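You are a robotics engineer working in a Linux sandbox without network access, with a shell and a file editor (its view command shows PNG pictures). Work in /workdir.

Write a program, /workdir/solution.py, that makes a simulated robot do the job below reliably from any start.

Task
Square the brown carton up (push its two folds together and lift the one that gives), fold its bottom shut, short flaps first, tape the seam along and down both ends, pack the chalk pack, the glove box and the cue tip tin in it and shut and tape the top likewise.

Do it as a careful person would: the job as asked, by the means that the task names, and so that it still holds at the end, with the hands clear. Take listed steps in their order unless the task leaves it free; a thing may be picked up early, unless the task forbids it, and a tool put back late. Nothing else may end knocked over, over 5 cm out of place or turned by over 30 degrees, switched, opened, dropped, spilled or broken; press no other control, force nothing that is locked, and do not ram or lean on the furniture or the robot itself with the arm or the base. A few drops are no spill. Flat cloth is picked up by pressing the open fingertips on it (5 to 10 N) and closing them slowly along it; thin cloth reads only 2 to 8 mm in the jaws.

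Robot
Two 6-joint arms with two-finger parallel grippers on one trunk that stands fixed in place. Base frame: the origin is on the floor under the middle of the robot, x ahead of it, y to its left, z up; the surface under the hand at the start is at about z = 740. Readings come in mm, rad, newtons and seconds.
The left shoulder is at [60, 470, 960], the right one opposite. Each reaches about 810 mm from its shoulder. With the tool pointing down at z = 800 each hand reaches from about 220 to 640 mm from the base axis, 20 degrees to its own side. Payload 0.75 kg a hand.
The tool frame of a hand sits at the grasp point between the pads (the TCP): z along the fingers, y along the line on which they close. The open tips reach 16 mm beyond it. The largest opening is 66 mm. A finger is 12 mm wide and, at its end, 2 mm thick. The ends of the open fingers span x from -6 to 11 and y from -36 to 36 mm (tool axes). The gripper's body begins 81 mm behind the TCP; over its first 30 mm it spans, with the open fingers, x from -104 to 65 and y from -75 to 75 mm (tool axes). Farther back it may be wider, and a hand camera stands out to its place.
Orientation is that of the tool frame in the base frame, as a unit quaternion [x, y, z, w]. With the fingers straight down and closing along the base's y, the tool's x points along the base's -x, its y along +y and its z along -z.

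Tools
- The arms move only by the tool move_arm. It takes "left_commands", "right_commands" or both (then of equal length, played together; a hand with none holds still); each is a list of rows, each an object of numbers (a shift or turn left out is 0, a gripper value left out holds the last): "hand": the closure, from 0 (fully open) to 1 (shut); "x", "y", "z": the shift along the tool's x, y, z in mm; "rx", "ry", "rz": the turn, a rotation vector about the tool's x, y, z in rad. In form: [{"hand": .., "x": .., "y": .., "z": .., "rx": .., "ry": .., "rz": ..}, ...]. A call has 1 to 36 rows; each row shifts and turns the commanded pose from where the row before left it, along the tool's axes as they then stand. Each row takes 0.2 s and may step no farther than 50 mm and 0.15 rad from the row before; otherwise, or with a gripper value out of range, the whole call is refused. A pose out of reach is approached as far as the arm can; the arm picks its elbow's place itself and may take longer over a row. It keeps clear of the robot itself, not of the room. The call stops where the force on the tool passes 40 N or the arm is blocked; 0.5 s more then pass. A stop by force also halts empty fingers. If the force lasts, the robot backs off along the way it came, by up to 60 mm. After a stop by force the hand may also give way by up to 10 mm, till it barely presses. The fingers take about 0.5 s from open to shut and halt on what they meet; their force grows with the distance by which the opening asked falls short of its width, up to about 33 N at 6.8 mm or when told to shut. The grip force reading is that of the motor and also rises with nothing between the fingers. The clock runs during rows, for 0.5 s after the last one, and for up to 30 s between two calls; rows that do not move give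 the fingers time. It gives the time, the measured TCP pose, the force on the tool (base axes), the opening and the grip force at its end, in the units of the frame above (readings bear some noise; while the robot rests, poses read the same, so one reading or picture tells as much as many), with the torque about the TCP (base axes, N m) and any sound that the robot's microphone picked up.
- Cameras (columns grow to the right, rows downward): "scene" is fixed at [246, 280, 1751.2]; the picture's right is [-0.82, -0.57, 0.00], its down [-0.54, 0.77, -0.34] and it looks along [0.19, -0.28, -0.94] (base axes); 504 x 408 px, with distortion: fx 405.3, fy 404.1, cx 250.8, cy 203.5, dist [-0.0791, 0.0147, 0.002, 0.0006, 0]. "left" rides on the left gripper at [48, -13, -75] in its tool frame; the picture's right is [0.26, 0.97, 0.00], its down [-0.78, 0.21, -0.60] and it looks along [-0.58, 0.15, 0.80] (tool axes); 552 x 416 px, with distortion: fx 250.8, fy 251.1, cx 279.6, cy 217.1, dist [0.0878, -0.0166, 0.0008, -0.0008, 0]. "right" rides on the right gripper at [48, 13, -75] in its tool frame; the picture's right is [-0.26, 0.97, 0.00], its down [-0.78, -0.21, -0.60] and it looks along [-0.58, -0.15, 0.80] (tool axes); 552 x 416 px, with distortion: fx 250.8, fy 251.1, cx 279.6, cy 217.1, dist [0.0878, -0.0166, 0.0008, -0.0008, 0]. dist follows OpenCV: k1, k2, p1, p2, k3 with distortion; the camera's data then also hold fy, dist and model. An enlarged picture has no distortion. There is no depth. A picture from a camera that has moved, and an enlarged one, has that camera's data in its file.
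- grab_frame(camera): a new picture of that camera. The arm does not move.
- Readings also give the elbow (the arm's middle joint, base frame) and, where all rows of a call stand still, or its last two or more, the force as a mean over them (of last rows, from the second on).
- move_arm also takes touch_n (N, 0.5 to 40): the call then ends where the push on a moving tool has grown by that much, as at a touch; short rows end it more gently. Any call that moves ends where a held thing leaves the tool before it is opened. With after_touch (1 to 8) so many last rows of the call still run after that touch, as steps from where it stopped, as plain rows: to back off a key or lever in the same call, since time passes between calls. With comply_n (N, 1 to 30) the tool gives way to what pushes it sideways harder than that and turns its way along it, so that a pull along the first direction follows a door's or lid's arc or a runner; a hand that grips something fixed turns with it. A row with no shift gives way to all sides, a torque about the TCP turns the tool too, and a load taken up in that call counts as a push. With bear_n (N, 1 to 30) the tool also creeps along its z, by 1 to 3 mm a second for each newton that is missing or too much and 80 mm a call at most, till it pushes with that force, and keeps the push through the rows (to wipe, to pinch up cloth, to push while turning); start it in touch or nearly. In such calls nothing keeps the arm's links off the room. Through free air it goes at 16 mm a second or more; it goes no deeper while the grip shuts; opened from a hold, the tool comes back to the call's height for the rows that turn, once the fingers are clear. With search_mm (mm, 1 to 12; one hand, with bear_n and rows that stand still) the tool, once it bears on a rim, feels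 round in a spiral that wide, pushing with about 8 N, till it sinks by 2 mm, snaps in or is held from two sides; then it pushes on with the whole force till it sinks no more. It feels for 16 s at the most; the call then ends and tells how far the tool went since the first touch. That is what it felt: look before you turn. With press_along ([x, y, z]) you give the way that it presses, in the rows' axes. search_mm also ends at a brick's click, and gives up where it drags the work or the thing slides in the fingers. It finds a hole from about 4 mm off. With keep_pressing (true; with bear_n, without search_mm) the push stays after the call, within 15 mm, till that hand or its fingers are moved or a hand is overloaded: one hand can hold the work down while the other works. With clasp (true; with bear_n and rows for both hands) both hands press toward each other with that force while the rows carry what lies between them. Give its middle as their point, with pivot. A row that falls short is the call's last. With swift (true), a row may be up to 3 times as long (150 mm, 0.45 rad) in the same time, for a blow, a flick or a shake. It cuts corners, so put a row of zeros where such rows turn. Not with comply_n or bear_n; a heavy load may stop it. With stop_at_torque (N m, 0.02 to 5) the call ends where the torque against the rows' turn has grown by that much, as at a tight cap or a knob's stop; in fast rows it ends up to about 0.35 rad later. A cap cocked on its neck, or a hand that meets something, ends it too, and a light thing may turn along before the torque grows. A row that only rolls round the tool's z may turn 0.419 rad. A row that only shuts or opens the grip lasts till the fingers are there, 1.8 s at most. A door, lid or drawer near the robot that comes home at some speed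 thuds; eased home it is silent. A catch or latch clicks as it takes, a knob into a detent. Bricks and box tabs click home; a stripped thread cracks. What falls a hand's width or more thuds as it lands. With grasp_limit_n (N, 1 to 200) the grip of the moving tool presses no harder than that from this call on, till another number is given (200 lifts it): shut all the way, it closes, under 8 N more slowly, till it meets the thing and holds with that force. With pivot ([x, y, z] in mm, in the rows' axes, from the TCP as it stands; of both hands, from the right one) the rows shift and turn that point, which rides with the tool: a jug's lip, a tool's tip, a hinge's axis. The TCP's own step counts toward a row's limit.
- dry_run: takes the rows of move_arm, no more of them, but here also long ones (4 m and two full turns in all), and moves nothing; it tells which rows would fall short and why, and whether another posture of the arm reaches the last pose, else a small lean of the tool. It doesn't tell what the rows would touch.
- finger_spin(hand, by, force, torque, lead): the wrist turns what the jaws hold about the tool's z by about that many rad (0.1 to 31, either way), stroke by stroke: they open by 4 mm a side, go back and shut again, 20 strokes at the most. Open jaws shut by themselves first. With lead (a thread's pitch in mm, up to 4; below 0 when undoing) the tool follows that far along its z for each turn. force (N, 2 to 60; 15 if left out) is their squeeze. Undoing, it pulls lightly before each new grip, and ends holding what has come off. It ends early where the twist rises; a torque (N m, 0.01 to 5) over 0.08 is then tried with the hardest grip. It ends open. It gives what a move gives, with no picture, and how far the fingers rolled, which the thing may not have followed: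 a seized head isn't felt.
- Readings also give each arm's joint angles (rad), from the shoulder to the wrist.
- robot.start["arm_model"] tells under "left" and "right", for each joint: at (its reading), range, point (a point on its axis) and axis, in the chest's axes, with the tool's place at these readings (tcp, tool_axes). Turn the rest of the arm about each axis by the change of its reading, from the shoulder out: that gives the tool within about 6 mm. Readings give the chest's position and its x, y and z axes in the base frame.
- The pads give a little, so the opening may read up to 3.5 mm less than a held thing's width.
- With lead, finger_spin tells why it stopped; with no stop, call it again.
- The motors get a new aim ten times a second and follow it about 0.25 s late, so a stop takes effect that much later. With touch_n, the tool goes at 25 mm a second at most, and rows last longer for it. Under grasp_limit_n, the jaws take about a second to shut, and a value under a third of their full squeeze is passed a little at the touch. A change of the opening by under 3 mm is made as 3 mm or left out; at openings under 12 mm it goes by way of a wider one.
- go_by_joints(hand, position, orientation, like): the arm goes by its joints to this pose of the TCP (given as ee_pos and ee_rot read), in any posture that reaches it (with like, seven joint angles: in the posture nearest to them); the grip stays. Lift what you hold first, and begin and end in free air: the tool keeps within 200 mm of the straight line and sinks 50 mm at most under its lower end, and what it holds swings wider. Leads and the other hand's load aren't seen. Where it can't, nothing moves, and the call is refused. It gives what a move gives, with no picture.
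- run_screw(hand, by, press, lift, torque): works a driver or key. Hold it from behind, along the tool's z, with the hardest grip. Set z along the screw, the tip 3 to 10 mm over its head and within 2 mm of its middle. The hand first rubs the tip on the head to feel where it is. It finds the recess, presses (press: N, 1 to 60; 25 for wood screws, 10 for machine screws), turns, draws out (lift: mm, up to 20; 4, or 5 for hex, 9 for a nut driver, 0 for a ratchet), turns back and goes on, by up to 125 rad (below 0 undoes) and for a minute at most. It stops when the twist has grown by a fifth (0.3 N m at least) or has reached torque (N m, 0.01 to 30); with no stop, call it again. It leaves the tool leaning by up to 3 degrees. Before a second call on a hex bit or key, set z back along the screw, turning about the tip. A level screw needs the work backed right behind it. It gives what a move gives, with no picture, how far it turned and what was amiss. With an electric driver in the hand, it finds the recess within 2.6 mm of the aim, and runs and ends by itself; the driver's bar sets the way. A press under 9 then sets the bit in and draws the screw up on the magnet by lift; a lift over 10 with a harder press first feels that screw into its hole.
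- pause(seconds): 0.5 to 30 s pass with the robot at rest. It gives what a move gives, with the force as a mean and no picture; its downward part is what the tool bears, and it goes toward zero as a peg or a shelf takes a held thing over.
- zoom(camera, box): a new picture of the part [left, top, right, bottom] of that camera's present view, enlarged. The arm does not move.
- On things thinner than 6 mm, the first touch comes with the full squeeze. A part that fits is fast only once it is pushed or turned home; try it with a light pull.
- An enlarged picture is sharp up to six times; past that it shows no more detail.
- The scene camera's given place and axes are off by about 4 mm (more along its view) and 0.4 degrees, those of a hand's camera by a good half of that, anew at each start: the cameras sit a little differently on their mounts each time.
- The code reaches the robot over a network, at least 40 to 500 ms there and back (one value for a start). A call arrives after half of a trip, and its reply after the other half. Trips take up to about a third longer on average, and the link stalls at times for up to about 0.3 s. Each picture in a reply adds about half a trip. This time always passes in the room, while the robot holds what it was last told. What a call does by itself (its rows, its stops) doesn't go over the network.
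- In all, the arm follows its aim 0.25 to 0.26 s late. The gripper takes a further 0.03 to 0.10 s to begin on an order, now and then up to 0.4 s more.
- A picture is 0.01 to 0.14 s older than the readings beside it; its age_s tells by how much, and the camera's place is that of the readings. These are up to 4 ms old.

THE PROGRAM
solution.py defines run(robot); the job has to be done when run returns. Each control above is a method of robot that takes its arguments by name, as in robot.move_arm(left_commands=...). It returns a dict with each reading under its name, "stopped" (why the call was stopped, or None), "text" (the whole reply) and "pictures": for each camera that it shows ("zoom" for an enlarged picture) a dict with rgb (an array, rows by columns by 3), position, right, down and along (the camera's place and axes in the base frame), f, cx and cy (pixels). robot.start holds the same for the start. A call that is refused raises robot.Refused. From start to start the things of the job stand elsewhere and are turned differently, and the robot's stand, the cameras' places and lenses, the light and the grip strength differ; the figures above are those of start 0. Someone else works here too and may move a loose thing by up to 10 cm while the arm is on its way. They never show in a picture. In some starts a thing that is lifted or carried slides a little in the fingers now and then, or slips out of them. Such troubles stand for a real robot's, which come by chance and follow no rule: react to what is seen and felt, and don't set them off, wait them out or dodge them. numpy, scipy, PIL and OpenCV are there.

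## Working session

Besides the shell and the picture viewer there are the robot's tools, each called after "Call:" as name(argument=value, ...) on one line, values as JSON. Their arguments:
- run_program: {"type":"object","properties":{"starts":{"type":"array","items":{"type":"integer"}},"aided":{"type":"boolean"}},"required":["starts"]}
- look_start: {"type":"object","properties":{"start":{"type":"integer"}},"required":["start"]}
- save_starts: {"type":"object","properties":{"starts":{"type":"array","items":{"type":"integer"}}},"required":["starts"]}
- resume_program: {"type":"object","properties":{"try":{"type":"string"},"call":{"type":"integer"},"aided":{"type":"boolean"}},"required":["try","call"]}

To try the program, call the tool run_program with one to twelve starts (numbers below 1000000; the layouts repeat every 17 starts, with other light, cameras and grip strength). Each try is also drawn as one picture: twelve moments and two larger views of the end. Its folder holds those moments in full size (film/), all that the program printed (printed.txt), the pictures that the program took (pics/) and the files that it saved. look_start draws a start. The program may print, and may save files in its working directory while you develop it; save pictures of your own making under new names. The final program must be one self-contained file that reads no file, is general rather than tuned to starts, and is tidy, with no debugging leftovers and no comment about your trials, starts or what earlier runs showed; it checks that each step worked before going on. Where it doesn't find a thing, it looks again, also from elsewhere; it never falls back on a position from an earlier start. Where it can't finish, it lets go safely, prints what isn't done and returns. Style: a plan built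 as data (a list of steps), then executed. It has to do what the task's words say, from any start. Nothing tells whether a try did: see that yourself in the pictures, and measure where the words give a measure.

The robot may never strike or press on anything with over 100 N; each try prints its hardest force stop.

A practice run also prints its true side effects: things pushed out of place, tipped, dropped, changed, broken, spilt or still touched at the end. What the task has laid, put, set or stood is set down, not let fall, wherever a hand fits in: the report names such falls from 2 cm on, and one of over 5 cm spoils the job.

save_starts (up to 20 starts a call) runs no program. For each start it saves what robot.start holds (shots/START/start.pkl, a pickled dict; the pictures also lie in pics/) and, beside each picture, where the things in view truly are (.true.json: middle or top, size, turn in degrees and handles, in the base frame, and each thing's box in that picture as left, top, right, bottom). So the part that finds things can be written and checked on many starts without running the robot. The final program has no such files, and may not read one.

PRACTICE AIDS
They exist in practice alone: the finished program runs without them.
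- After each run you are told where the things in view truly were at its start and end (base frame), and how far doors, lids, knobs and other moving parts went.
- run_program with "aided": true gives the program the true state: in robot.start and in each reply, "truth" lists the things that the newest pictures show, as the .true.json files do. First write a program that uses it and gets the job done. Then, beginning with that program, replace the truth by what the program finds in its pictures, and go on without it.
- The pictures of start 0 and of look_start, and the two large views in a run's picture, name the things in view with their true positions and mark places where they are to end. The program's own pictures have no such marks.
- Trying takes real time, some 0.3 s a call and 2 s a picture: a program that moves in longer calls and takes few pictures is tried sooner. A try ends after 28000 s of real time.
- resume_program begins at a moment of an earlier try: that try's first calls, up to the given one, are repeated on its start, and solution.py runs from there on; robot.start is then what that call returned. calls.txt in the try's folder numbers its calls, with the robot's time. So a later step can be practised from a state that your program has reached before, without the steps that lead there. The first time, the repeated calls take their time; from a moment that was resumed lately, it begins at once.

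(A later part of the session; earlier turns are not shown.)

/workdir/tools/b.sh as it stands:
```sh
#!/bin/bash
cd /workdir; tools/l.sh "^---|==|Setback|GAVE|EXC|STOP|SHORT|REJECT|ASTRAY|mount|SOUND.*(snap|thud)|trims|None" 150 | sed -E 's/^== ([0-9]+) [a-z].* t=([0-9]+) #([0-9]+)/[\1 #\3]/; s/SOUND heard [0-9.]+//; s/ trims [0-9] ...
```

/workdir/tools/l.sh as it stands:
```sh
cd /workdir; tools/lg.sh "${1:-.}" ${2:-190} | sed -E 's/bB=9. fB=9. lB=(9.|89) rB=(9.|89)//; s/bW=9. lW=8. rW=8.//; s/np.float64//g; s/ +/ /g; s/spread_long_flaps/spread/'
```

Call:
run_program(starts=[21,22,25,36,40,43,41,50], aided=true)

```text
start 21: the program ran to its end; ended at 458 s after 261 calls; force stops 0; side effects: none; picture: runs/089_start21/film.png
truly, at the start (base frame, mm): brown carton middle [424.0, -56.0, 742.0], turned -114.0 degrees; chalk pack middle [512.0, 155.0, 753.0], turned -159.0 degrees; brown carton inside top [383.0, -38.0, 818.0], turned -114.0 degrees; glove box middle [352.0, 291.0, 756.0], turned -149.0 degrees; cue tip tin middle [283.0, 110.0, 752.0], turned -2.0 degrees; brown carton back bottom flap middle [283.0, -158.0, 751.0], turned to 0.0 degrees (shut 90.0, open 0.0); brown carton back wall middle [365.0, -193.0, 751.0], turned to 178.0 degrees (shut 90.0, open 0.0); brown carton front bottom flap middle [343.0, -20.0, 742.0], turned to 0.0 degrees (shut 90.0, open 0.0); brown carton left bottom flap middle [361.0, 10.0, 748.0], turned to 0.0 degrees (shut 90.0, open 0.0); brown carton left wall middle [438.0, -24.0, 748.0], turned to 2.0 degrees (shut 90.0, open 0.0); brown carton back top flap middle [446.0, -229.0, 751.0], turned to 0.0 degrees (shut 90.0, open 0.0); brown carton front top flap middle [506.0, -91.0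, 742.0], turned to 0.0 degrees (shut 90.0, open 0.0); brown carton left top flap middle [516.0, -58.0, 748.0], turned to 0.0 degrees (shut 90.0, open 0.0); leaflet middle [731.0, -142.0, 873.0], turned -88.0 degrees
truly, at the end (base frame, mm): brown carton middle [361.0, -40.0, 866.0], turned 179.0 degrees; chalk pack middle [520.0, 399.0, 753.0], turned 150.0 degrees; brown carton inside top [360.0, -117.0, 911.0], turned 179.0 degrees; glove box middle [352.0, 291.0, 756.0], turned -149.0 degrees; cue tip tin middle [464.0, 250.0, 752.0], turned 13.0 degrees; brown carton right bottom flap middle [286.0, -116.0, 913.0], turned to 90.4 degrees (shut 90.0, open 0.0); brown carton left bottom flap middle [433.0, -118.0, 913.0], turned to 90.4 degrees (shut 90.0, open 0.0); brown carton right wall middle [247.0, -115.0, 866.0], turned to 89.6 degrees (shut 90.0, open 0.0); brown carton front bottom flap middle [360.0, -78.0, 917.0], turned to 90.3 degrees (shut 90.0, open 0.0); brown carton left wall middle [471.0, -119.0, 866.0], turned to 89.6 degrees (shut 90.0, open 0.0); brown carton back bottom flap middle [358.0, -156.0, 917.0], turned to 90.2 degrees (shut 90.0, open 0.0); brown carton back wall middle [357.0, -194.0, 866.0], turned to 90.4 degrees (shut 90.0, open 0.0); brown carton left top flap middle [471.0, -119.0, 782.0], turned to -0.0 degrees (shut 90.0, open 0.0); brown carton right top flap middle [247.0, -115.0, 782.0], turned to -0.0 degrees (shut 90.0, open 0.0); brown carton front top flap middle [361.0, -41.0, 778.0], turned to 1.5 degrees (shut 90.0, open 0.0); leaflet middle [731.0, -142.0, 873.0], turned -88.0 degrees
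truly, parts that move: brown carton back bottom flap turns from 90 (shut) to 0 (open) degrees: 0 at the start, 0 to 90.3 on the way, 90.2 at the end; brown carton back wall turns from 90 (shut) to 0 (open) degrees: 178 at the start, 45 to 178 on the way, 90.4 at the end; brown carton front bottom flap turns from 90 (shut) to 0 (open) degrees: 0 at the start, -1.5 to 90.4 on the way, 90.3 at the end; brown carton left bottom flap turns from 90 (shut) to 0 (open) degrees: 0 at the start, 0 to 150.8 on the way, 90.4 at the end; brown carton left wall turns from 90 (shut) to 0 (open) degrees: 2 at the start, 2 to 135 on the way, 89.6 at the end; brown carton back top flap turns from 90 (shut) to 0 (open) degrees: 0 at the start, -1.6 to 1.8 on the way, 0.5 at the end; brown carton front top flap turns from 90 (shut) to 0 (open) degrees: 0 at the start, 0 to 4.5 on the way, 1.5 at the end; brown carton left top flap turns from 90 (shut) to 0 (open) degrees: 0 at the start, 0 to 0 on the way, -0 at the end

start 22: the program ran to its end; ended at 900 s after 486 calls; force stops 0; side effects: none; picture: runs/089_start22/film.png
truly, at the start (base frame, mm): brown carton middle [424.0, -86.0, 742.0], turned -88.0 degrees; chalk pack middle [672.0, 221.0, 753.0], turned -28.0 degrees; brown carton inside top [380.0, -88.0, 818.0], turned -88.0 degrees; glove box middle [469.0, 90.0, 756.0], turned 34.0 degrees; cue tip tin middle [347.0, 236.0, 752.0], turned -24.0 degrees; brown carton back bottom flap middle [342.0, -240.0, 751.0], turned to 0.0 degrees (shut 90.0, open 0.0); brown carton front bottom flap middle [335.0, -90.0, 742.0], turned to 0.0 degrees (shut 90.0, open 0.0); brown carton left bottom flap middle [338.0, -55.0, 748.0], turned to 0.0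 degrees (shut 90.0, open 0.0); brown carton right bottom flap middle [347.0, -275.0, 744.0], turned to -0.0 degrees (shut 90.0, open 0.0); brown carton back wall middle [431.0, -236.0, 751.0], turned to 178.0 degrees (shut 90.0, open 0.0); brown carton left wall middle [423.0, -51.0, 748.0], turned to 2.0 degrees (shut 90.0, open 0.0); brown carton right wall middle [432.0, -271.0, 744.0], turned to 2.0 degrees (shut 90.0, open 0.0); brown carton back top flap middle [519.0, -232.0, 751.0], turned to 0.0 degrees (shut 90.0, open 0.0); brown carton front top flap middle [513.0, -83.0, 742.0], turned to 0.0 degrees (shut 90.0, open 0.0); brown carton left top flap middle [508.0, -48.0, 748.0], turned to 0.0 degrees (shut 90.0, open 0.0); brown carton right top flap middle [517.0, -268.0, 744.0], turned to -0.0 degrees (shut 90.0, open 0.0)
truly, at the end (base frame, mm): brown carton middle [364.0, -38.0, 792.0], turned 6.0 degrees; brown carton back top flap middle [382.0, -152.0, 843.0], turned to 90.2 degrees (shut 90.0, open 0.0); brown carton left top flap middle [301.0, -120.0, 839.0], turned to 90.0 degrees (shut 90.0, open 0.0); brown carton front top flap middle [368.0, -76.0, 843.0], turned to 90.3 degrees (shut 90.0, open 0.0); brown carton back wall middle [386.0, -190.0, 792.0], turned to 92.6 degrees (shut 90.0, open 0.0); brown carton right top flap middle [448.0, -108.0, 839.0], turned to 90.2 degrees (shut 90.0, open 0.0); brown carton left wall middle [264.0, -126.0, 792.0], turned to 87.4 degrees (shut 90.0, open 0.0); brown carton back bottom flap middle [382.0, -152.0, 742.0], turned to 90.0 degrees (shut 90.0, open 0.0); brown carton right wall middle [486.0, -102.0, 792.0], turned to 87.4 degrees (shut 90.0, open 0.0)
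truly, parts that move: brown carton back bottom flap turns from 90 (shut) to 0 (open) degrees: 0 at the start, 0 to 90.3 on the way, 90 at the end; brown carton front bottom flap turns from 90 (shut) to 0 (open) degrees: 0 at the start, -1.7 to 90.3 on the way, 90 at the end; brown carton left bottom flap turns from 90 (shut) to 0 (open) degrees: 0 at the start, 0 to 149.7 on the way, 89.7 at the end; brown carton right bottom flap turns from 90 (shut) to 0 (open) degrees: -0 at the start, -0 to 150 on the way, 89.7 at the end; brown carton back wall turns from 90 (shut) to 0 (open) degrees: 178 at the start, 45 to 178 on the way, 92.6 at the end; brown carton left wall turns from 90 (shut) to 0 (open) degrees: 2 at the start, 2 to 135 on the way, 87.4 at the end; brown carton right wall turns from 90 (shut) to 0 (open) degrees: 2 at the start, 2 to 135 on the way, 87.4 at the end; brown carton back top flap turns from 90 (shut) to 0 (open) degrees: 0 at the start, -50.9 to 90.3 on the way, 90.2 at the end

start 25: the program ran to its end; ended at 926 s after 570 calls; force stops 0; side effects: none; picture: runs/089_start25/film.png
truly, at the start (base frame, mm): brown carton middle [455.0, -55.0, 742.0], turned -90.0 degrees; chalk pack middle [616.0, 193.0, 753.0], turned -109.0 degrees; brown carton inside top [410.0, -55.0, 818.0], turned -90.0 degrees; glove box middle [497.0, 154.0, 756.0], turned -129.0 degrees; cue tip tin middle [409.0, 254.0, 752.0], turned 49.0 degrees; brown carton front bottom flap middle [366.0, -55.0, 742.0], turned to 0.0 degrees (shut 90.0, open 0.0); brown carton left bottom flap middle [370.0, -20.0, 748.0], turned to 0.0 degrees (shut 90.0, open 0.0); brown carton back bottom flap middle [366.0, -205.0, 751.0], turned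 to 0.0 degrees (shut 90.0, open 0.0); brown carton left wall middle [455.0, -20.0, 748.0], turned to 2.0 degrees (shut 90.0, open 0.0); brown carton back wall middle [455.0, -205.0, 751.0], turned to 178.0 degrees (shut 90.0, open 0.0); brown carton left top flap middle [540.0, -20.0, 748.0], turned to 0.0 degrees (shut 90.0, open 0.0); brown carton front top flap middle [544.0, -55.0, 742.0], turned to 0.0 degrees (shut 90.0, open 0.0); brown carton back top flap middle [544.0, -205.0, 751.0], turned to 0.0 degrees (shut 90.0, open 0.0)
truly, at the end (base frame, mm): brown carton middle [380.0, -189.0, 792.0], turned -175.0 degrees; brown carton front top flap middle [377.0, -151.0, 843.0], turned to 90.3 degrees (shut 90.0, open 0.0); brown carton right top flap middle [296.0, -118.0, 839.0], turned to 90.2 degrees (shut 90.0, open 0.0); brown carton back top flap middle [363.0, -74.0, 843.0], turned to 90.3 degrees (shut 90.0, open 0.0); brown carton left top flap middle [444.0, -107.0, 839.0], turned to 90.3 degrees (shut 90.0, open 0.0); brown carton right wall middle [259.0, -122.0, 792.0], turned to 87.5 degrees (shut 90.0, open 0.0); brown carton back wall middle [360.0, -36.0, 792.0], turned to 92.5 degrees (shut 90.0, open 0.0); brown carton left wall middle [481.0, -102.0, 792.0], turned to 87.5 degrees (shut 90.0, open 0.0)
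truly, parts that move: brown carton front bottom flap turns from 90 (shut) to 0 (open) degrees: 0 at the start, -1.8 to 90.3 on the way, 90 at the end; brown carton left bottom flap turns from 90 (shut) to 0 (open) degrees: 0 at the start, 0 to 150.4 on the way, 89.7 at the end; brown carton back bottom flap turns from 90 (shut) to 0 (open) degrees: 0 at the start, 0 to 90.4 on the way, 90 at the end; brown carton left wall turns from 90 (shut) to 0 (open) degrees: 2 at the start, 2 to 134.9 on the way, 87.5 at the end; brown carton back wall turns from 90 (shut) to 0 (open) degrees: 178 at the start, 45.1 to 178 on the way, 92.5 at the end; brown carton left top flap turns from 90 (shut) to 0 (open) degrees: 0 at the start, -0.9 to 151.2 on the way, 90.3 at the end; brown carton front top flap turns from 90 (shut) to 0 (open) degrees: 0 at the start, -50.2 to 90.3 on the way, 90.3 at the end; brown carton back top flap turns from 90 (shut) to 0 (open) degrees: 0 at the start, -58.9 to 90.4 on the way, 90.3 at the end

start 36: the program ran to its end; ended at 882 s after 500 calls; force stops 0; side effects: none; picture: runs/089_start36/film.png
truly, at the start (base frame, mm): brown carton middle [438.0, -87.0, 742.0], turned -85.0 degrees; chalk pack middle [570.0, 246.0, 753.0], turned 94.0 degrees; brown carton inside top [394.0, -91.0, 818.0], turned -85.0 degrees; glove box middle [458.0, 222.0, 756.0], turned 12.0 degrees; cue tip tin middle [424.0, 88.0, 752.0], turned 31.0 degrees; brown carton left bottom flap middle [351.0, -60.0, 748.0], turned to 0.0 degrees (shut 90.0, open 0.0); brown carton front bottom flap middle [350.0, -95.0, 742.0], turned to 0.0 degrees (shut 90.0, open 0.0); brown carton left wall middle [435.0, -52.0, 748.0], turned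 to 2.0 degrees (shut 90.0, open 0.0); brown carton back bottom flap middle [363.0, -245.0, 751.0], turned to 0.0 degrees (shut 90.0, open 0.0); brown carton back wall middle [452.0, -237.0, 751.0], turned to 178.0 degrees (shut 90.0, open 0.0); brown carton left top flap middle [520.0, -45.0, 748.0], turned to 0.0 degrees (shut 90.0, open 0.0); brown carton right bottom flap middle [370.0, -279.0, 744.0], turned to -0.0 degrees (shut 90.0, open 0.0); brown carton front top flap middle [527.0, -79.0, 742.0], turned to 0.0 degrees (shut 90.0, open 0.0); brown carton right wall middle [455.0, -272.0, 744.0], turned to 2.0 degrees (shut 90.0, open 0.0); brown carton back top flap middle [540.0, -229.0, 751.0], turned to 0.0 degrees (shut 90.0, open 0.0); brown carton right top flap middle [539.0, -264.0, 744.0], turned to -0.0 degrees (shut 90.0, open 0.0)
truly, at the end (base frame, mm): brown carton middle [363.0, -38.0, 792.0], turned 6.0 degrees; brown carton back top flap middle [379.0, -152.0, 843.0], turned to 90.2 degrees (shut 90.0, open 0.0); brown carton left top flap middle [300.0, -120.0, 839.0], turned to 90.0 degrees (shut 90.0, open 0.0); brown carton front top flap middle [367.0, -76.0, 843.0], turned to 90.3 degrees (shut 90.0, open 0.0); brown carton back wall middle [383.0, -190.0, 792.0], turned to 92.1 degrees (shut 90.0, open 0.0); brown carton right top flap middle [447.0, -108.0, 839.0], turned to 90.2 degrees (shut 90.0, open 0.0); brown carton left wall middle [262.0, -125.0, 792.0], turned to 87.9 degrees (shut 90.0, open 0.0); brown carton back bottom flap middle [379.0, -152.0, 742.0], turned to 90.0 degrees (shut 90.0, open 0.0); brown carton right wall middle [484.0, -103.0, 792.0], turned to 87.9 degrees (shut 90.0, open 0.0)
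truly, parts that move: brown carton left bottom flap turns from 90 (shut) to 0 (open) degrees: 0 at the start, 0 to 150.4 on the way, 89.7 at the end; brown carton front bottom flap turns from 90 (shut) to 0 (open) degrees: 0 at the start, -1.8 to 90.4 on the way, 90 at the end; brown carton left wall turns from 90 (shut) to 0 (open) degrees: 2 at the start, 2 to 135 on the way, 87.9 at the end; brown carton back bottom flap turns from 90 (shut) to 0 (open) degrees: 0 at the start, 0 to 90.3 on the way, 90 at the end; brown carton back wall turns from 90 (shut) to 0 (open) degrees: 178 at the start, 45 to 178 on the way, 92.1 at the end; brown carton left top flap turns from 90 (shut) to 0 (open) degrees: 0 at the start, 0 to 150.7 on the way, 90 at the end; brown carton right bottom flap turns from 90 (shut) to 0 (open) degrees: -0 at the start, -0 to 150.4 on the way, 89.7 at the end; brown carton front top flap turns from 90 (shut) to 0 (open) degrees: 0 at the start, -45.1 to 90.3 on the way, 90.3 at the end

start 40: the program ran to its end; ended at 455 s after 271 calls; force stops 0; side effects: none; picture: runs/089_start40/film.png
truly, at the start (base frame, mm): brown carton middle [455.0, -55.0, 742.0], turned -90.0 degrees; chalk pack middle [668.0, 146.0, 753.0], turned 9.0 degrees; brown carton inside top [410.0, -55.0, 818.0], turned -90.0 degrees; glove box middle [440.0, 253.0, 756.0], turned 138.0 degrees; cue tip tin middle [547.0, 111.0, 752.0], turned -84.0 degrees; brown carton back bottom flap middle [366.0, -205.0, 751.0], turned to 0.0 degrees (shut 90.0, open 0.0); brown carton right bottom flap middle [370.0, -240.0, 744.0], turned to -0.0 degrees (shut 90.0, open 0.0); brown carton left bottom flap middle [370.0, -20.0, 748.0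], turned to 0.0 degrees (shut 90.0, open 0.0); brown carton front bottom flap middle [366.0, -55.0, 742.0], turned to 0.0 degrees (shut 90.0, open 0.0); brown carton back wall middle [455.0, -205.0, 751.0], turned to 178.0 degrees (shut 90.0, open 0.0); brown carton left wall middle [455.0, -20.0, 748.0], turned to 2.0 degrees (shut 90.0, open 0.0); brown carton right wall middle [455.0, -240.0, 744.0], turned to 2.0 degrees (shut 90.0, open 0.0); brown carton back top flap middle [544.0, -205.0, 751.0], turned to 0.0 degrees (shut 90.0, open 0.0); brown carton left top flap middle [540.0, -20.0, 748.0], turned to 0.0 degrees (shut 90.0, open 0.0); brown carton right top flap middle [540.0, -240.0, 744.0], turned to -0.0 degrees (shut 90.0, open 0.0); brown carton front top flap middle [544.0, -55.0, 742.0], turned to 0.0 degrees (shut 90.0, open 0.0)
truly, at the end (base frame, mm): brown carton middle [357.0, -204.0, 866.0], turned -2.0 degrees; chalk pack middle [531.0, 423.0, 753.0], turned -30.0 degrees; brown carton inside top [359.0, -127.0, 911.0], turned -2.0 degrees; glove box middle [440.0, 253.0, 756.0], turned 138.0 degrees; cue tip tin middle [526.0, 307.0, 752.0], turned -99.0 degrees; brown carton left bottom flap middle [289.0, -126.0, 913.0], turned to 90.2 degrees (shut 90.0, open 0.0); brown carton left wall middle [250.0, -123.0, 866.0], turned to 87.5 degrees (shut 90.0, open 0.0); brown carton front bottom flap middle [358.0, -166.0, 917.0], turned to 90.3 degrees (shut 90.0, open 0.0); brown carton back bottom flap middle [367.0, -89.0, 917.0], turned to 90.3 degrees (shut 90.0, open 0.0); brown carton back wall middle [368.0, -50.0, 866.0], turned to 92.5 degrees (shut 90.0, open 0.0); brown carton right bottom flap middle [436.0, -128.0, 913.0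], turned to 90.1 degrees (shut 90.0, open 0.0); brown carton left top flap middle [250.0, -123.0, 782.0], turned to -0.0 degrees (shut 90.0, open 0.0); brown carton right wall middle [474.0, -130.0, 866.0], turned to 87.5 degrees (shut 90.0, open 0.0); brown carton front top flap middle [357.0, -203.0, 778.0], turned to 1.0 degrees (shut 90.0, open 0.0); brown carton back top flap middle [368.0, -51.0, 778.0], turned to 0.5 degrees (shut 90.0, open 0.0); brown carton right top flap middle [474.0, -131.0, 782.0], turned to -0.0 degrees (shut 90.0, open 0.0)
truly, parts that move: brown carton back bottom flap turns from 90 (shut) to 0 (open) degrees: 0 at the start, 0 to 90.4 on the way, 90.3 at the end; brown carton right bottom flap turns from 90 (shut) to 0 (open) degrees: -0 at the start, -0 to 149.6 on the way, 90.1 at the end; brown carton left bottom flap turns from 90 (shut) to 0 (open) degrees: 0 at the start, 0 to 149.7 on the way, 90.2 at the end; brown carton front bottom flap turns from 90 (shut) to 0 (open) degrees: 0 at the start, -1.8 to 90.3 on the way, 90.3 at the end; brown carton back wall turns from 90 (shut) to 0 (open) degrees: 178 at the start, 45 to 178 on the way, 92.5 at the end; brown carton left wall turns from 90 (shut) to 0 (open) degrees: 2 at the start, 2 to 135 on the way, 87.5 at the end; brown carton right wall turns from 90 (shut) to 0 (open) degrees: 2 at the start, 2 to 135 on the way, 87.5 at the end; brown carton back top flap turns from 90 (shut) to 0 (open) degrees: 0 at the start, -1 to 3.9 on the way, 0.5 at the end

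start 43: the program ran to its end; ended at 458 s after 262 calls; force stops 0; side effects: none; picture: runs/089_start43/film.png
truly, at the start (base frame, mm): brown carton middle [419.0, -29.0, 742.0], turned -76.0 degrees; chalk pack middle [553.0, 288.0, 753.0], turned -11.0 degrees; brown carton inside top [376.0, -40.0, 818.0], turned -76.0 degrees; glove box middle [358.0, 341.0, 756.0], turned 113.0 degrees; cue tip tin middle [397.0, 142.0, 752.0], turned -5.0 degrees; brown carton left bottom flap middle [328.0, -16.0, 748.0], turned to 0.0 degrees (shut 90.0, open 0.0); brown carton front bottom flap middle [333.0, -51.0, 742.0], turned to 0.0 degrees (shut 90.0, open 0.0); brown carton left wall middle [410.0, 5.0, 748.0], turned to 2.0 degrees (shut 90.0, open 0.0); brown carton back bottom flap middle [370.0, -196.0, 751.0], turned to 0.0 degrees (shut 90.0, open 0.0); brown carton back wall middle [456.0, -174.0, 751.0], turned to 178.0 degrees (shut 90.0, open 0.0); brown carton left top flap middle [493.0, 26.0, 748.0], turned to 0.0 degrees (shut 90.0, open 0.0); brown carton front top flap middle [505.0, -7.0, 742.0], turned to 0.0 degrees (shut 90.0, open 0.0); brown carton right bottom flap middle [382.0, -229.0, 744.0], turned to -0.0 degrees (shut 90.0, open 0.0); brown carton right wall middle [465.0, -208.0, 744.0], turned to 2.0 degrees (shut 90.0, open 0.0); brown carton back top flap middle [542.0, -152.0, 751.0], turned to 0.0 degrees (shut 90.0, open 0.0); red tape gun middle [505.0, -352.0, 769.0], turned -4.0 degrees
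truly, at the end (base frame, mm): brown carton middle [356.0, -198.0, 866.0], turned -2.0 degrees; chalk pack middle [553.0, 288.0, 753.0], turned -11.0 degrees; brown carton inside top [358.0, -121.0, 911.0], turned -2.0 degrees; glove box middle [358.0, 341.0, 756.0], turned 113.0 degrees; cue tip tin middle [405.0, 220.0, 752.0], turned 10.0 degrees; brown carton left bottom flap middle [287.0, -121.0, 913.0], turned to 90.3 degrees (shut 90.0, open 0.0); brown carton right bottom flap middle [435.0, -122.0, 913.0], turned to 90.1 degrees (shut 90.0, open 0.0); brown carton left wall middle [249.0, -118.0, 866.0], turned to 87.6 degrees (shut 90.0, open 0.0); brown carton back bottom flap middle [365.0, -83.0, 917.0], turned to 90.3 degrees (shut 90.0, open 0.0); brown carton right wall middle [473.0, -124.0, 866.0], turned to 87.6 degrees (shut 90.0, open 0.0); brown carton front bottom flap middle [357.0, -160.0, 917.0], turned to 90.3 degrees (shut 90.0, open 0.0); brown carton back wall middle [366.0, -45.0, 866.0], turned to 92.4 degrees (shut 90.0, open 0.0); brown carton right top flap middle [473.0, -124.0, 782.0], turned to -0.0 degrees (shut 90.0, open 0.0); brown carton left top flap middle [249.0, -118.0, 782.0], turned to -0.0 degrees (shut 90.0, open 0.0); brown carton back top flap middle [366.0, -46.0, 778.0], turned to 1.9 degrees (shut 90.0, open 0.0); brown carton front top flap middle [356.0, -197.0, 778.0], turned to 0.7 degrees (shut 90.0, open 0.0)
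truly, parts that move: brown carton left bottom flap turns from 90 (shut) to 0 (open) degrees: 0 at the start, 0 to 150.4 on the way, 90.3 at the end; brown carton front bottom flap turns from 90 (shut) to 0 (open) degrees: 0 at the start, -3 to 90.3 on the way, 90.3 at the end; brown carton left wall turns from 90 (shut) to 0 (open) degrees: 2 at the start, 2 to 135 on the way, 87.6 at the end; brown carton back bottom flap turns from 90 (shut) to 0 (open) degrees: 0 at the start, -1.4 to 90.4 on the way, 90.3 at the end; brown carton back wall turns from 90 (shut) to 0 (open) degrees: 178 at the start, 45 to 178 on the way, 92.4 at the end; brown carton left top flap turns from 90 (shut) to 0 (open) degrees: 0 at the start, 0 to 0 on the way, -0 at the end; brown carton front top flap turns from 90 (shut) to 0 (open) degrees: 0 at the start, -0.5 to 4.6 on the way, 0.7 at the end; brown carton right bottom flap turns from 90 (shut) to 0 (open) degrees: -0 at the start, -0 to 149.6 on the way, 90.1 at the end

start 41: the program ran to its end; ended at 552 s after 264 calls; force stops 0; side effects: none; picture: runs/089_start41/film.png
truly, at the start (base frame, mm): brown carton middle [344.0, -6.0, 742.0], turned -88.0 degrees; chalk pack middle [432.0, 296.0, 753.0], turned -161.0 degrees; brown carton inside top [300.0, -8.0, 818.0], turned -88.0 degrees; glove box middle [658.0, 180.0, 756.0], turned 106.0 degrees; cue tip tin middle [549.0, -10.0, 752.0], turned -177.0 degrees; brown carton back wall middle [350.0, -156.0, 751.0], turned to 178.0 degrees (shut 90.0, open 0.0); brown carton left wall middle [343.0, 29.0, 748.0], turned to 2.0 degrees (shut 90.0, open 0.0); brown carton back bottom flap middle [261.0, -159.0, 751.0], turned to 0.0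 degrees (shut 90.0, open 0.0); brown carton back top flap middle [439.0, -152.0, 751.0], turned to 0.0 degrees (shut 90.0, open 0.0); brown carton front bottom flap middle [256.0, -9.0, 742.0], turned to 0.0 degrees (shut 90.0, open 0.0); brown carton front top flap middle [433.0, -3.0, 742.0], turned to 0.0 degrees (shut 90.0, open 0.0); brown carton left bottom flap middle [258.0, 26.0, 748.0], turned to 0.0 degrees (shut 90.0, open 0.0); brown carton left top flap middle [428.0, 32.0, 748.0], turned to 0.0 degrees (shut 90.0, open 0.0); red tape gun middle [437.0, -422.0, 769.0], turned 0.0 degrees
truly, at the end (base frame, mm): brown carton middle [333.0, -201.0, 866.0], turned -3.0 degrees; chalk pack middle [432.0, 296.0, 753.0], turned -161.0 degrees; brown carton inside top [336.0, -124.0, 911.0], turned -3.0 degrees; glove box middle [518.0, 405.0, 756.0], turned 120.0 degrees; cue tip tin middle [519.0, 224.0, 752.0], turned 168.0 degrees; brown carton left bottom flap middle [265.0, -122.0, 913.0], turned to 90.8 degrees (shut 90.0, open 0.0); brown carton left wall middle [227.0, -119.0, 866.0], turned to 88.0 degrees (shut 90.0, open 0.0); brown carton front bottom flap middle [334.0, -163.0, 917.0], turned to 90.3 degrees (shut 90.0, open 0.0); brown carton back bottom flap middle [343.0, -86.0, 917.0], turned to 90.4 degrees (shut 90.0, open 0.0); brown carton right bottom flap middle [412.0, -126.0, 912.0], turned to 91.7 degrees (shut 90.0, open 0.0); brown carton back wall middle [345.0, -48.0, 866.0], turned to 92.0 degrees (shut 90.0, open 0.0); brown carton left top flap middle [227.0, -119.0, 782.0], turned to -0.0 degrees (shut 90.0, open 0.0); brown carton right wall middle [450.0, -129.0, 866.0], turned to 88.0 degrees (shut 90.0, open 0.0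); brown carton front top flap middle [333.0, -200.0, 778.0], turned to 1.0 degrees (shut 90.0, open 0.0); brown carton back top flap middle [345.0, -48.0, 778.0], turned to -0.2 degrees (shut 90.0, open 0.0); brown carton right top flap middle [450.0, -130.0, 782.0], turned to -0.0 degrees (shut 90.0, open 0.0)
truly, parts that move: brown carton back wall turns from 90 (shut) to 0 (open) degrees: 178 at the start, 45 to 178 on the way, 92 at the end; brown carton left wall turns from 90 (shut) to 0 (open) degrees: 2 at the start, 2 to 135 on the way, 88 at the end; brown carton back bottom flap turns from 90 (shut) to 0 (open) degrees: 0 at the start, 0 to 90.4 on the way, 90.4 at the end; brown carton back top flap turns from 90 (shut) to 0 (open) degrees: 0 at the start, -1.7 to 3.9 on the way, -0.2 at the end; brown carton front bottom flap turns from 90 (shut) to 0 (open) degrees: 0 at the start, -1.8 to 90.4 on the way, 90.3 at the end; brown carton front top flap turns from 90 (shut) to 0 (open) degrees: 0 at the start, -0.6 to 4.6 on the way, 1 at the end; brown carton left bottom flap turns from 90 (shut) to 0 (open) degrees: 0 at the start, 0 to 150.2 on the way, 90.8 at the end; brown carton left top flap turns from 90 (shut) to 0 (open) degrees: 0 at the start, 0 to 0 on the way, -0 at the end

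start 50: the program ran to its end; ended at 472 s after 280 calls; force stops 0; side effects: none; picture: runs/089_start50/film.png
truly, at the start (base frame, mm): brown carton middle [413.0, -84.0, 742.0], turned -66.0 degrees; chalk pack middle [685.0, 148.0, 753.0], turned 124.0 degrees; brown carton inside top [372.0, -102.0, 818.0], turned -66.0 degrees; glove box middle [522.0, 268.0, 756.0], turned -144.0 degrees; cue tip tin middle [439.0, 147.0, 752.0], turned 125.0 degrees; brown carton left bottom flap middle [321.0, -86.0, 748.0], turned to 0.0 degrees (shut 90.0, open 0.0); brown carton front bottom flap middle [331.0, -120.0, 742.0], turned to 0.0 degrees (shut 90.0, open 0.0); brown carton left wall middle [399.0, -52.0, 748.0], turned to 2.0 degrees (shut 90.0, open 0.0); brown carton back bottom flap middle [391.0, -257.0, 751.0], turned to 0.0 degrees (shut 90.0, open 0.0); brown carton back wall middle [473.0, -221.0, 751.0], turned to 178.0 degrees (shut 90.0, open 0.0); brown carton left top flap middle [476.0, -18.0, 748.0], turned to 0.0 degrees (shut 90.0, open 0.0); brown carton right bottom flap middle [409.0, -288.0, 744.0], turned to -0.0 degrees (shut 90.0, open 0.0); brown carton front top flap middle [494.0, -48.0, 742.0], turned to 0.0 degrees (shut 90.0, open 0.0); brown carton right wall middle [487.0, -254.0, 744.0], turned to 2.0 degrees (shut 90.0, open 0.0); brown carton back top flap middle [554.0, -186.0, 751.0], turned to 0.0 degrees (shut 90.0, open 0.0); brown carton right top flap middle [564.0, -220.0, 744.0], turned to -0.0 degrees (shut 90.0, open 0.0)
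truly, at the end (base frame, mm): brown carton middle [355.0, -199.0, 866.0], turned 1.0 degrees; chalk pack middle [457.0, 366.0, 753.0], turned 122.0 degrees; brown carton inside top [354.0, -122.0, 911.0], turned 1.0 degrees; glove box middle [522.0, 268.0, 756.0], turned -144.0 degrees; cue tip tin middle [395.0, 218.0, 752.0], turned 110.0 degrees; brown carton left bottom flap middle [284.0, -124.0, 913.0], turned to 90.1 degrees (shut 90.0, open 0.0); brown carton left wall middle [246.0, -123.0, 866.0], turned to 87.5 degrees (shut 90.0, open 0.0); brown carton front bottom flap middle [355.0, -161.0, 917.0], turned to 90.3 degrees (shut 90.0, open 0.0); brown carton back bottom flap middle [360.0, -83.0, 917.0], turned to 90.3 degrees (shut 90.0, open 0.0); brown carton right bottom flap middle [431.0, -120.0, 913.0], turned to 90.1 degrees (shut 90.0, open 0.0); brown carton back wall middle [360.0, -45.0, 866.0], turned to 92.5 degrees (shut 90.0, open 0.0); brown carton left top flap middle [246.0, -123.0, 782.0], turned to -0.0 degrees (shut 90.0, open 0.0); brown carton right wall middle [469.0, -121.0, 866.0], turned to 87.5 degrees (shut 90.0, open 0.0); brown carton front top flap middle [355.0, -198.0, 778.0], turned to 0.8 degrees (shut 90.0, open 0.0); brown carton back top flap middle [360.0, -46.0, 778.0], turned to 1.7 degrees (shut 90.0, open 0.0); brown carton right top flap middle [469.0, -121.0, 782.0], turned to -0.0 degrees (shut 90.0, open 0.0)
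truly, parts that move: brown carton left bottom flap turns from 90 (shut) to 0 (open) degrees: 0 at the start, 0 to 150.7 on the way, 90.1 at the end; brown carton front bottom flap turns from 90 (shut) to 0 (open) degrees: 0 at the start, -2.1 to 90.3 on the way, 90.3 at the end; brown carton left wall turns from 90 (shut) to 0 (open) degrees: 2 at the start, 2 to 135 on the way, 87.5 at the end; brown carton back bottom flap turns from 90 (shut) to 0 (open) degrees: 0 at the start, -1.5 to 90.3 on the way, 90.3 at the end; brown carton back wall turns from 90 (shut) to 0 (open) degrees: 178 at the start, 45 to 178 on the way, 92.5 at the end; brown carton left top flap turns from 90 (shut) to 0 (open) degrees: 0 at the start, 0 to 0 on the way, -0 at the end; brown carton right bottom flap turns from 90 (shut) to 0 (open) degrees: -0 at the start, -0 to 149.9 on the way, 90.1 at the end; brown carton front top flap turns from 90 (shut) to 0 (open) degrees: 0 at the start, -1.1 to 3.6 on the way, 0.8 at the end
```

```bash
cd /workdir && tools/b.sh 2>&1 | cut -c1-260 | head -120
```

```text
22:48:40 
--- runs/089_start21 [0 #0] res 0.25 [1 #82] [2 #120] [3 #142] [4 #156] [5 #170] [6 #197] mount droop 78 n17 s0.74 d1.5 op 21.8 snap [7 #229] [8 #237] 
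Setback while trying to check the bottom's tape: the left arm cannot reach [585 6 1070] 
Setback while trying to check the bottom's tape: the left arm cannot reach [586 6 1070] 
Setback while trying to check the bottom's tape: the left arm cannot reach [585 6 1070] GAVE UP 
--- runs/089_start22 [0 #0] res 0.21 [1 #80] [2 #118] 
carton #126 [495.6 -84.3 1.1 2 0 0 0 0 ] n30 s0.71 d10.0 REJECT err [71.6 1.7 -0.9] bW=178 lW=2 rW=2 [3 #145] [4 #159] [5 #173] [6 #200] mount droop 83 n62 s0.90 d0.8 op 21.8 rip, rip, snap [7 #234] [8 #244] [9 #260] 
carton #268 [365.3 -119.7 1.9 92.9 90 90 90 90 ] n36 s0.97 d3.3 REJECT err [2 -0.4 -0.1] bt=2 [10 #283] [11 #297] [12 #321] [13 #350] [14 #375] [15 #403] [16 #430] mount droop 66 n14 s0.48 d1.4 op 21.8 snap [17 #464] [18 #474] [19 #482] [20 #485] == end t=900 
--- runs/089_start25 [0 #0] res 0.50 
Setback while trying to learn how the arms and cameras are misread: the views of the carton disagree 
carton #161 [465.4 -57.7 -0.3 2 0 0 0 0 ] n361 s0.99 d2.9 err None bW=178 lW=2 res 0.44 [1 #161] 
STOP 286.4 stopped in row 9 (left hand): the held thing left the tool; the commanded pose is now the measured one 
Setback while trying to clear the work area: a move was stopped: stopped in row 9 (left hand): the held thing left the tool; the commanded pose is now [2 #207] [3 #229] [4 #243] [5 #257] [6 #284] mount droop 72 n17 s0.74 d1.6 op 21.7 rip, snap [7 #316] [8 #324
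ASTRAY left #424 [3 1.8 -12.8] 1.9 [-62 42 51 18 84 82] [13 #425] [14 #450] [15 #478] [16 #518] mount droop 75 n25 s0.71 d1.6 op 21.7 snap [17 #550] [18 #558] [19 #566] [20 #569] == end t=926 #570 
--- runs/089_start36 [0 #0] res 0.22 [1 #80] [2 #102] [3 #124] [4 #138] [5 #152] [6 #179] mount droop 68 n28 s0.70 d1.5 op 21.8 rip, snap [7 #213] [8 #223] [9 #239] 
carton #247 [357.7 -120.9 0.2 91.9 90 90 90 90 ] n49 s0.84 d1.3 REJECT err [1.7 0.3 0.2] bt=1 [10 #262] [11 #276] [12 #300] glove box #310 None n0 s0.00 d10.0 err None [458 222 756] glove box #318 None n0 s0.00 d10.0 err None [458 222 756] glove box #326 None 
--- runs/089_start40 [0 #0] res 0.26 [1 #80] [2 #118] 
carton #126 [515.5 -50.5 1 2 0 0 0 0 ] n25 s0.86 d10.0 REJECT err [60.5 4.5 1 ] bW=178 lW=2 rW=2 [3 #145] [4 #159] [5 #173] [6 #200] mount droop 80 n22 s0.79 d1.6 op 21.8 snap [7 #234] [8 #244] 
Setback while trying to check the bottom's tape: the left arm cannot reach [582 -4 1070] 
Setback while trying to check the bottom's tape: the left arm cannot reach [582 -4 1070] 
Setback while trying to check the bottom's tape: the left arm cannot reach [582 -4 1070] GAVE UP 
--- runs/089_start41 [0 #0] 
carton #82 [340.5 -1.8 2.5 2 0 0 0 0 ] n261 s1.00 d3.2 err None bW=178 lW=2 res 0.18 [1 #82] [2 #120] [3 #142] [4 #156] [5 #170] [6 #197] mount droop 72 n26 s0.72 d1.6 op 21.8 snap, rip snap [7 #229] [8 #237] 
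Setback while trying to check the bottom's tape: the left arm cannot reach [567 -12 1070] 
Setback while trying to check the bottom's tape: the left arm cannot reach [567 -11 1070] 
Setback while trying to check the bottom's tape: the left arm cannot reach [567 -12 1070] GAVE UP 
--- runs/089_start43 [0 #0] 
carton #81 [418 -24.5 14 2 0 0 0 0 ] n188 s0.95 d2.4 err None bW=178 lW=2 rW=2 res 0.18 [1 #81] [2 #121] [3 #143] [4 #157] [5 #171] [6 #198] mount droop 79 n17 s0.94 d1.5 op 21.6 snap [7 #230] [8 #238] 
Setback while trying to check the bottom's tape: the left arm cannot reach [584 4 1070] 
Setback while trying to check the bottom's tape: the left arm cannot reach [584 3 1070] 
Setback while trying to check the bottom's tape: the left arm cannot reach [584 3 1070] GAVE UP 
--- runs/089_start50 [0 #0] res 0.23 [1 #80] [2 #136] [3 #158] [4 #172] [5 #186] [6 #213] mount droop 76 n17 s0.89 d1.6 op 21.6 snap [7 #245] [8 #253] 
Setback while trying to check the bottom's tape: the left arm cannot reach [584 7 1071] 
Setback while trying to check the bottom's tape: the left arm cannot reach [585 7 1071] 
Setback while trying to check the bottom's tape: the left arm cannot reach [585 7 1071] GAVE UP 
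```

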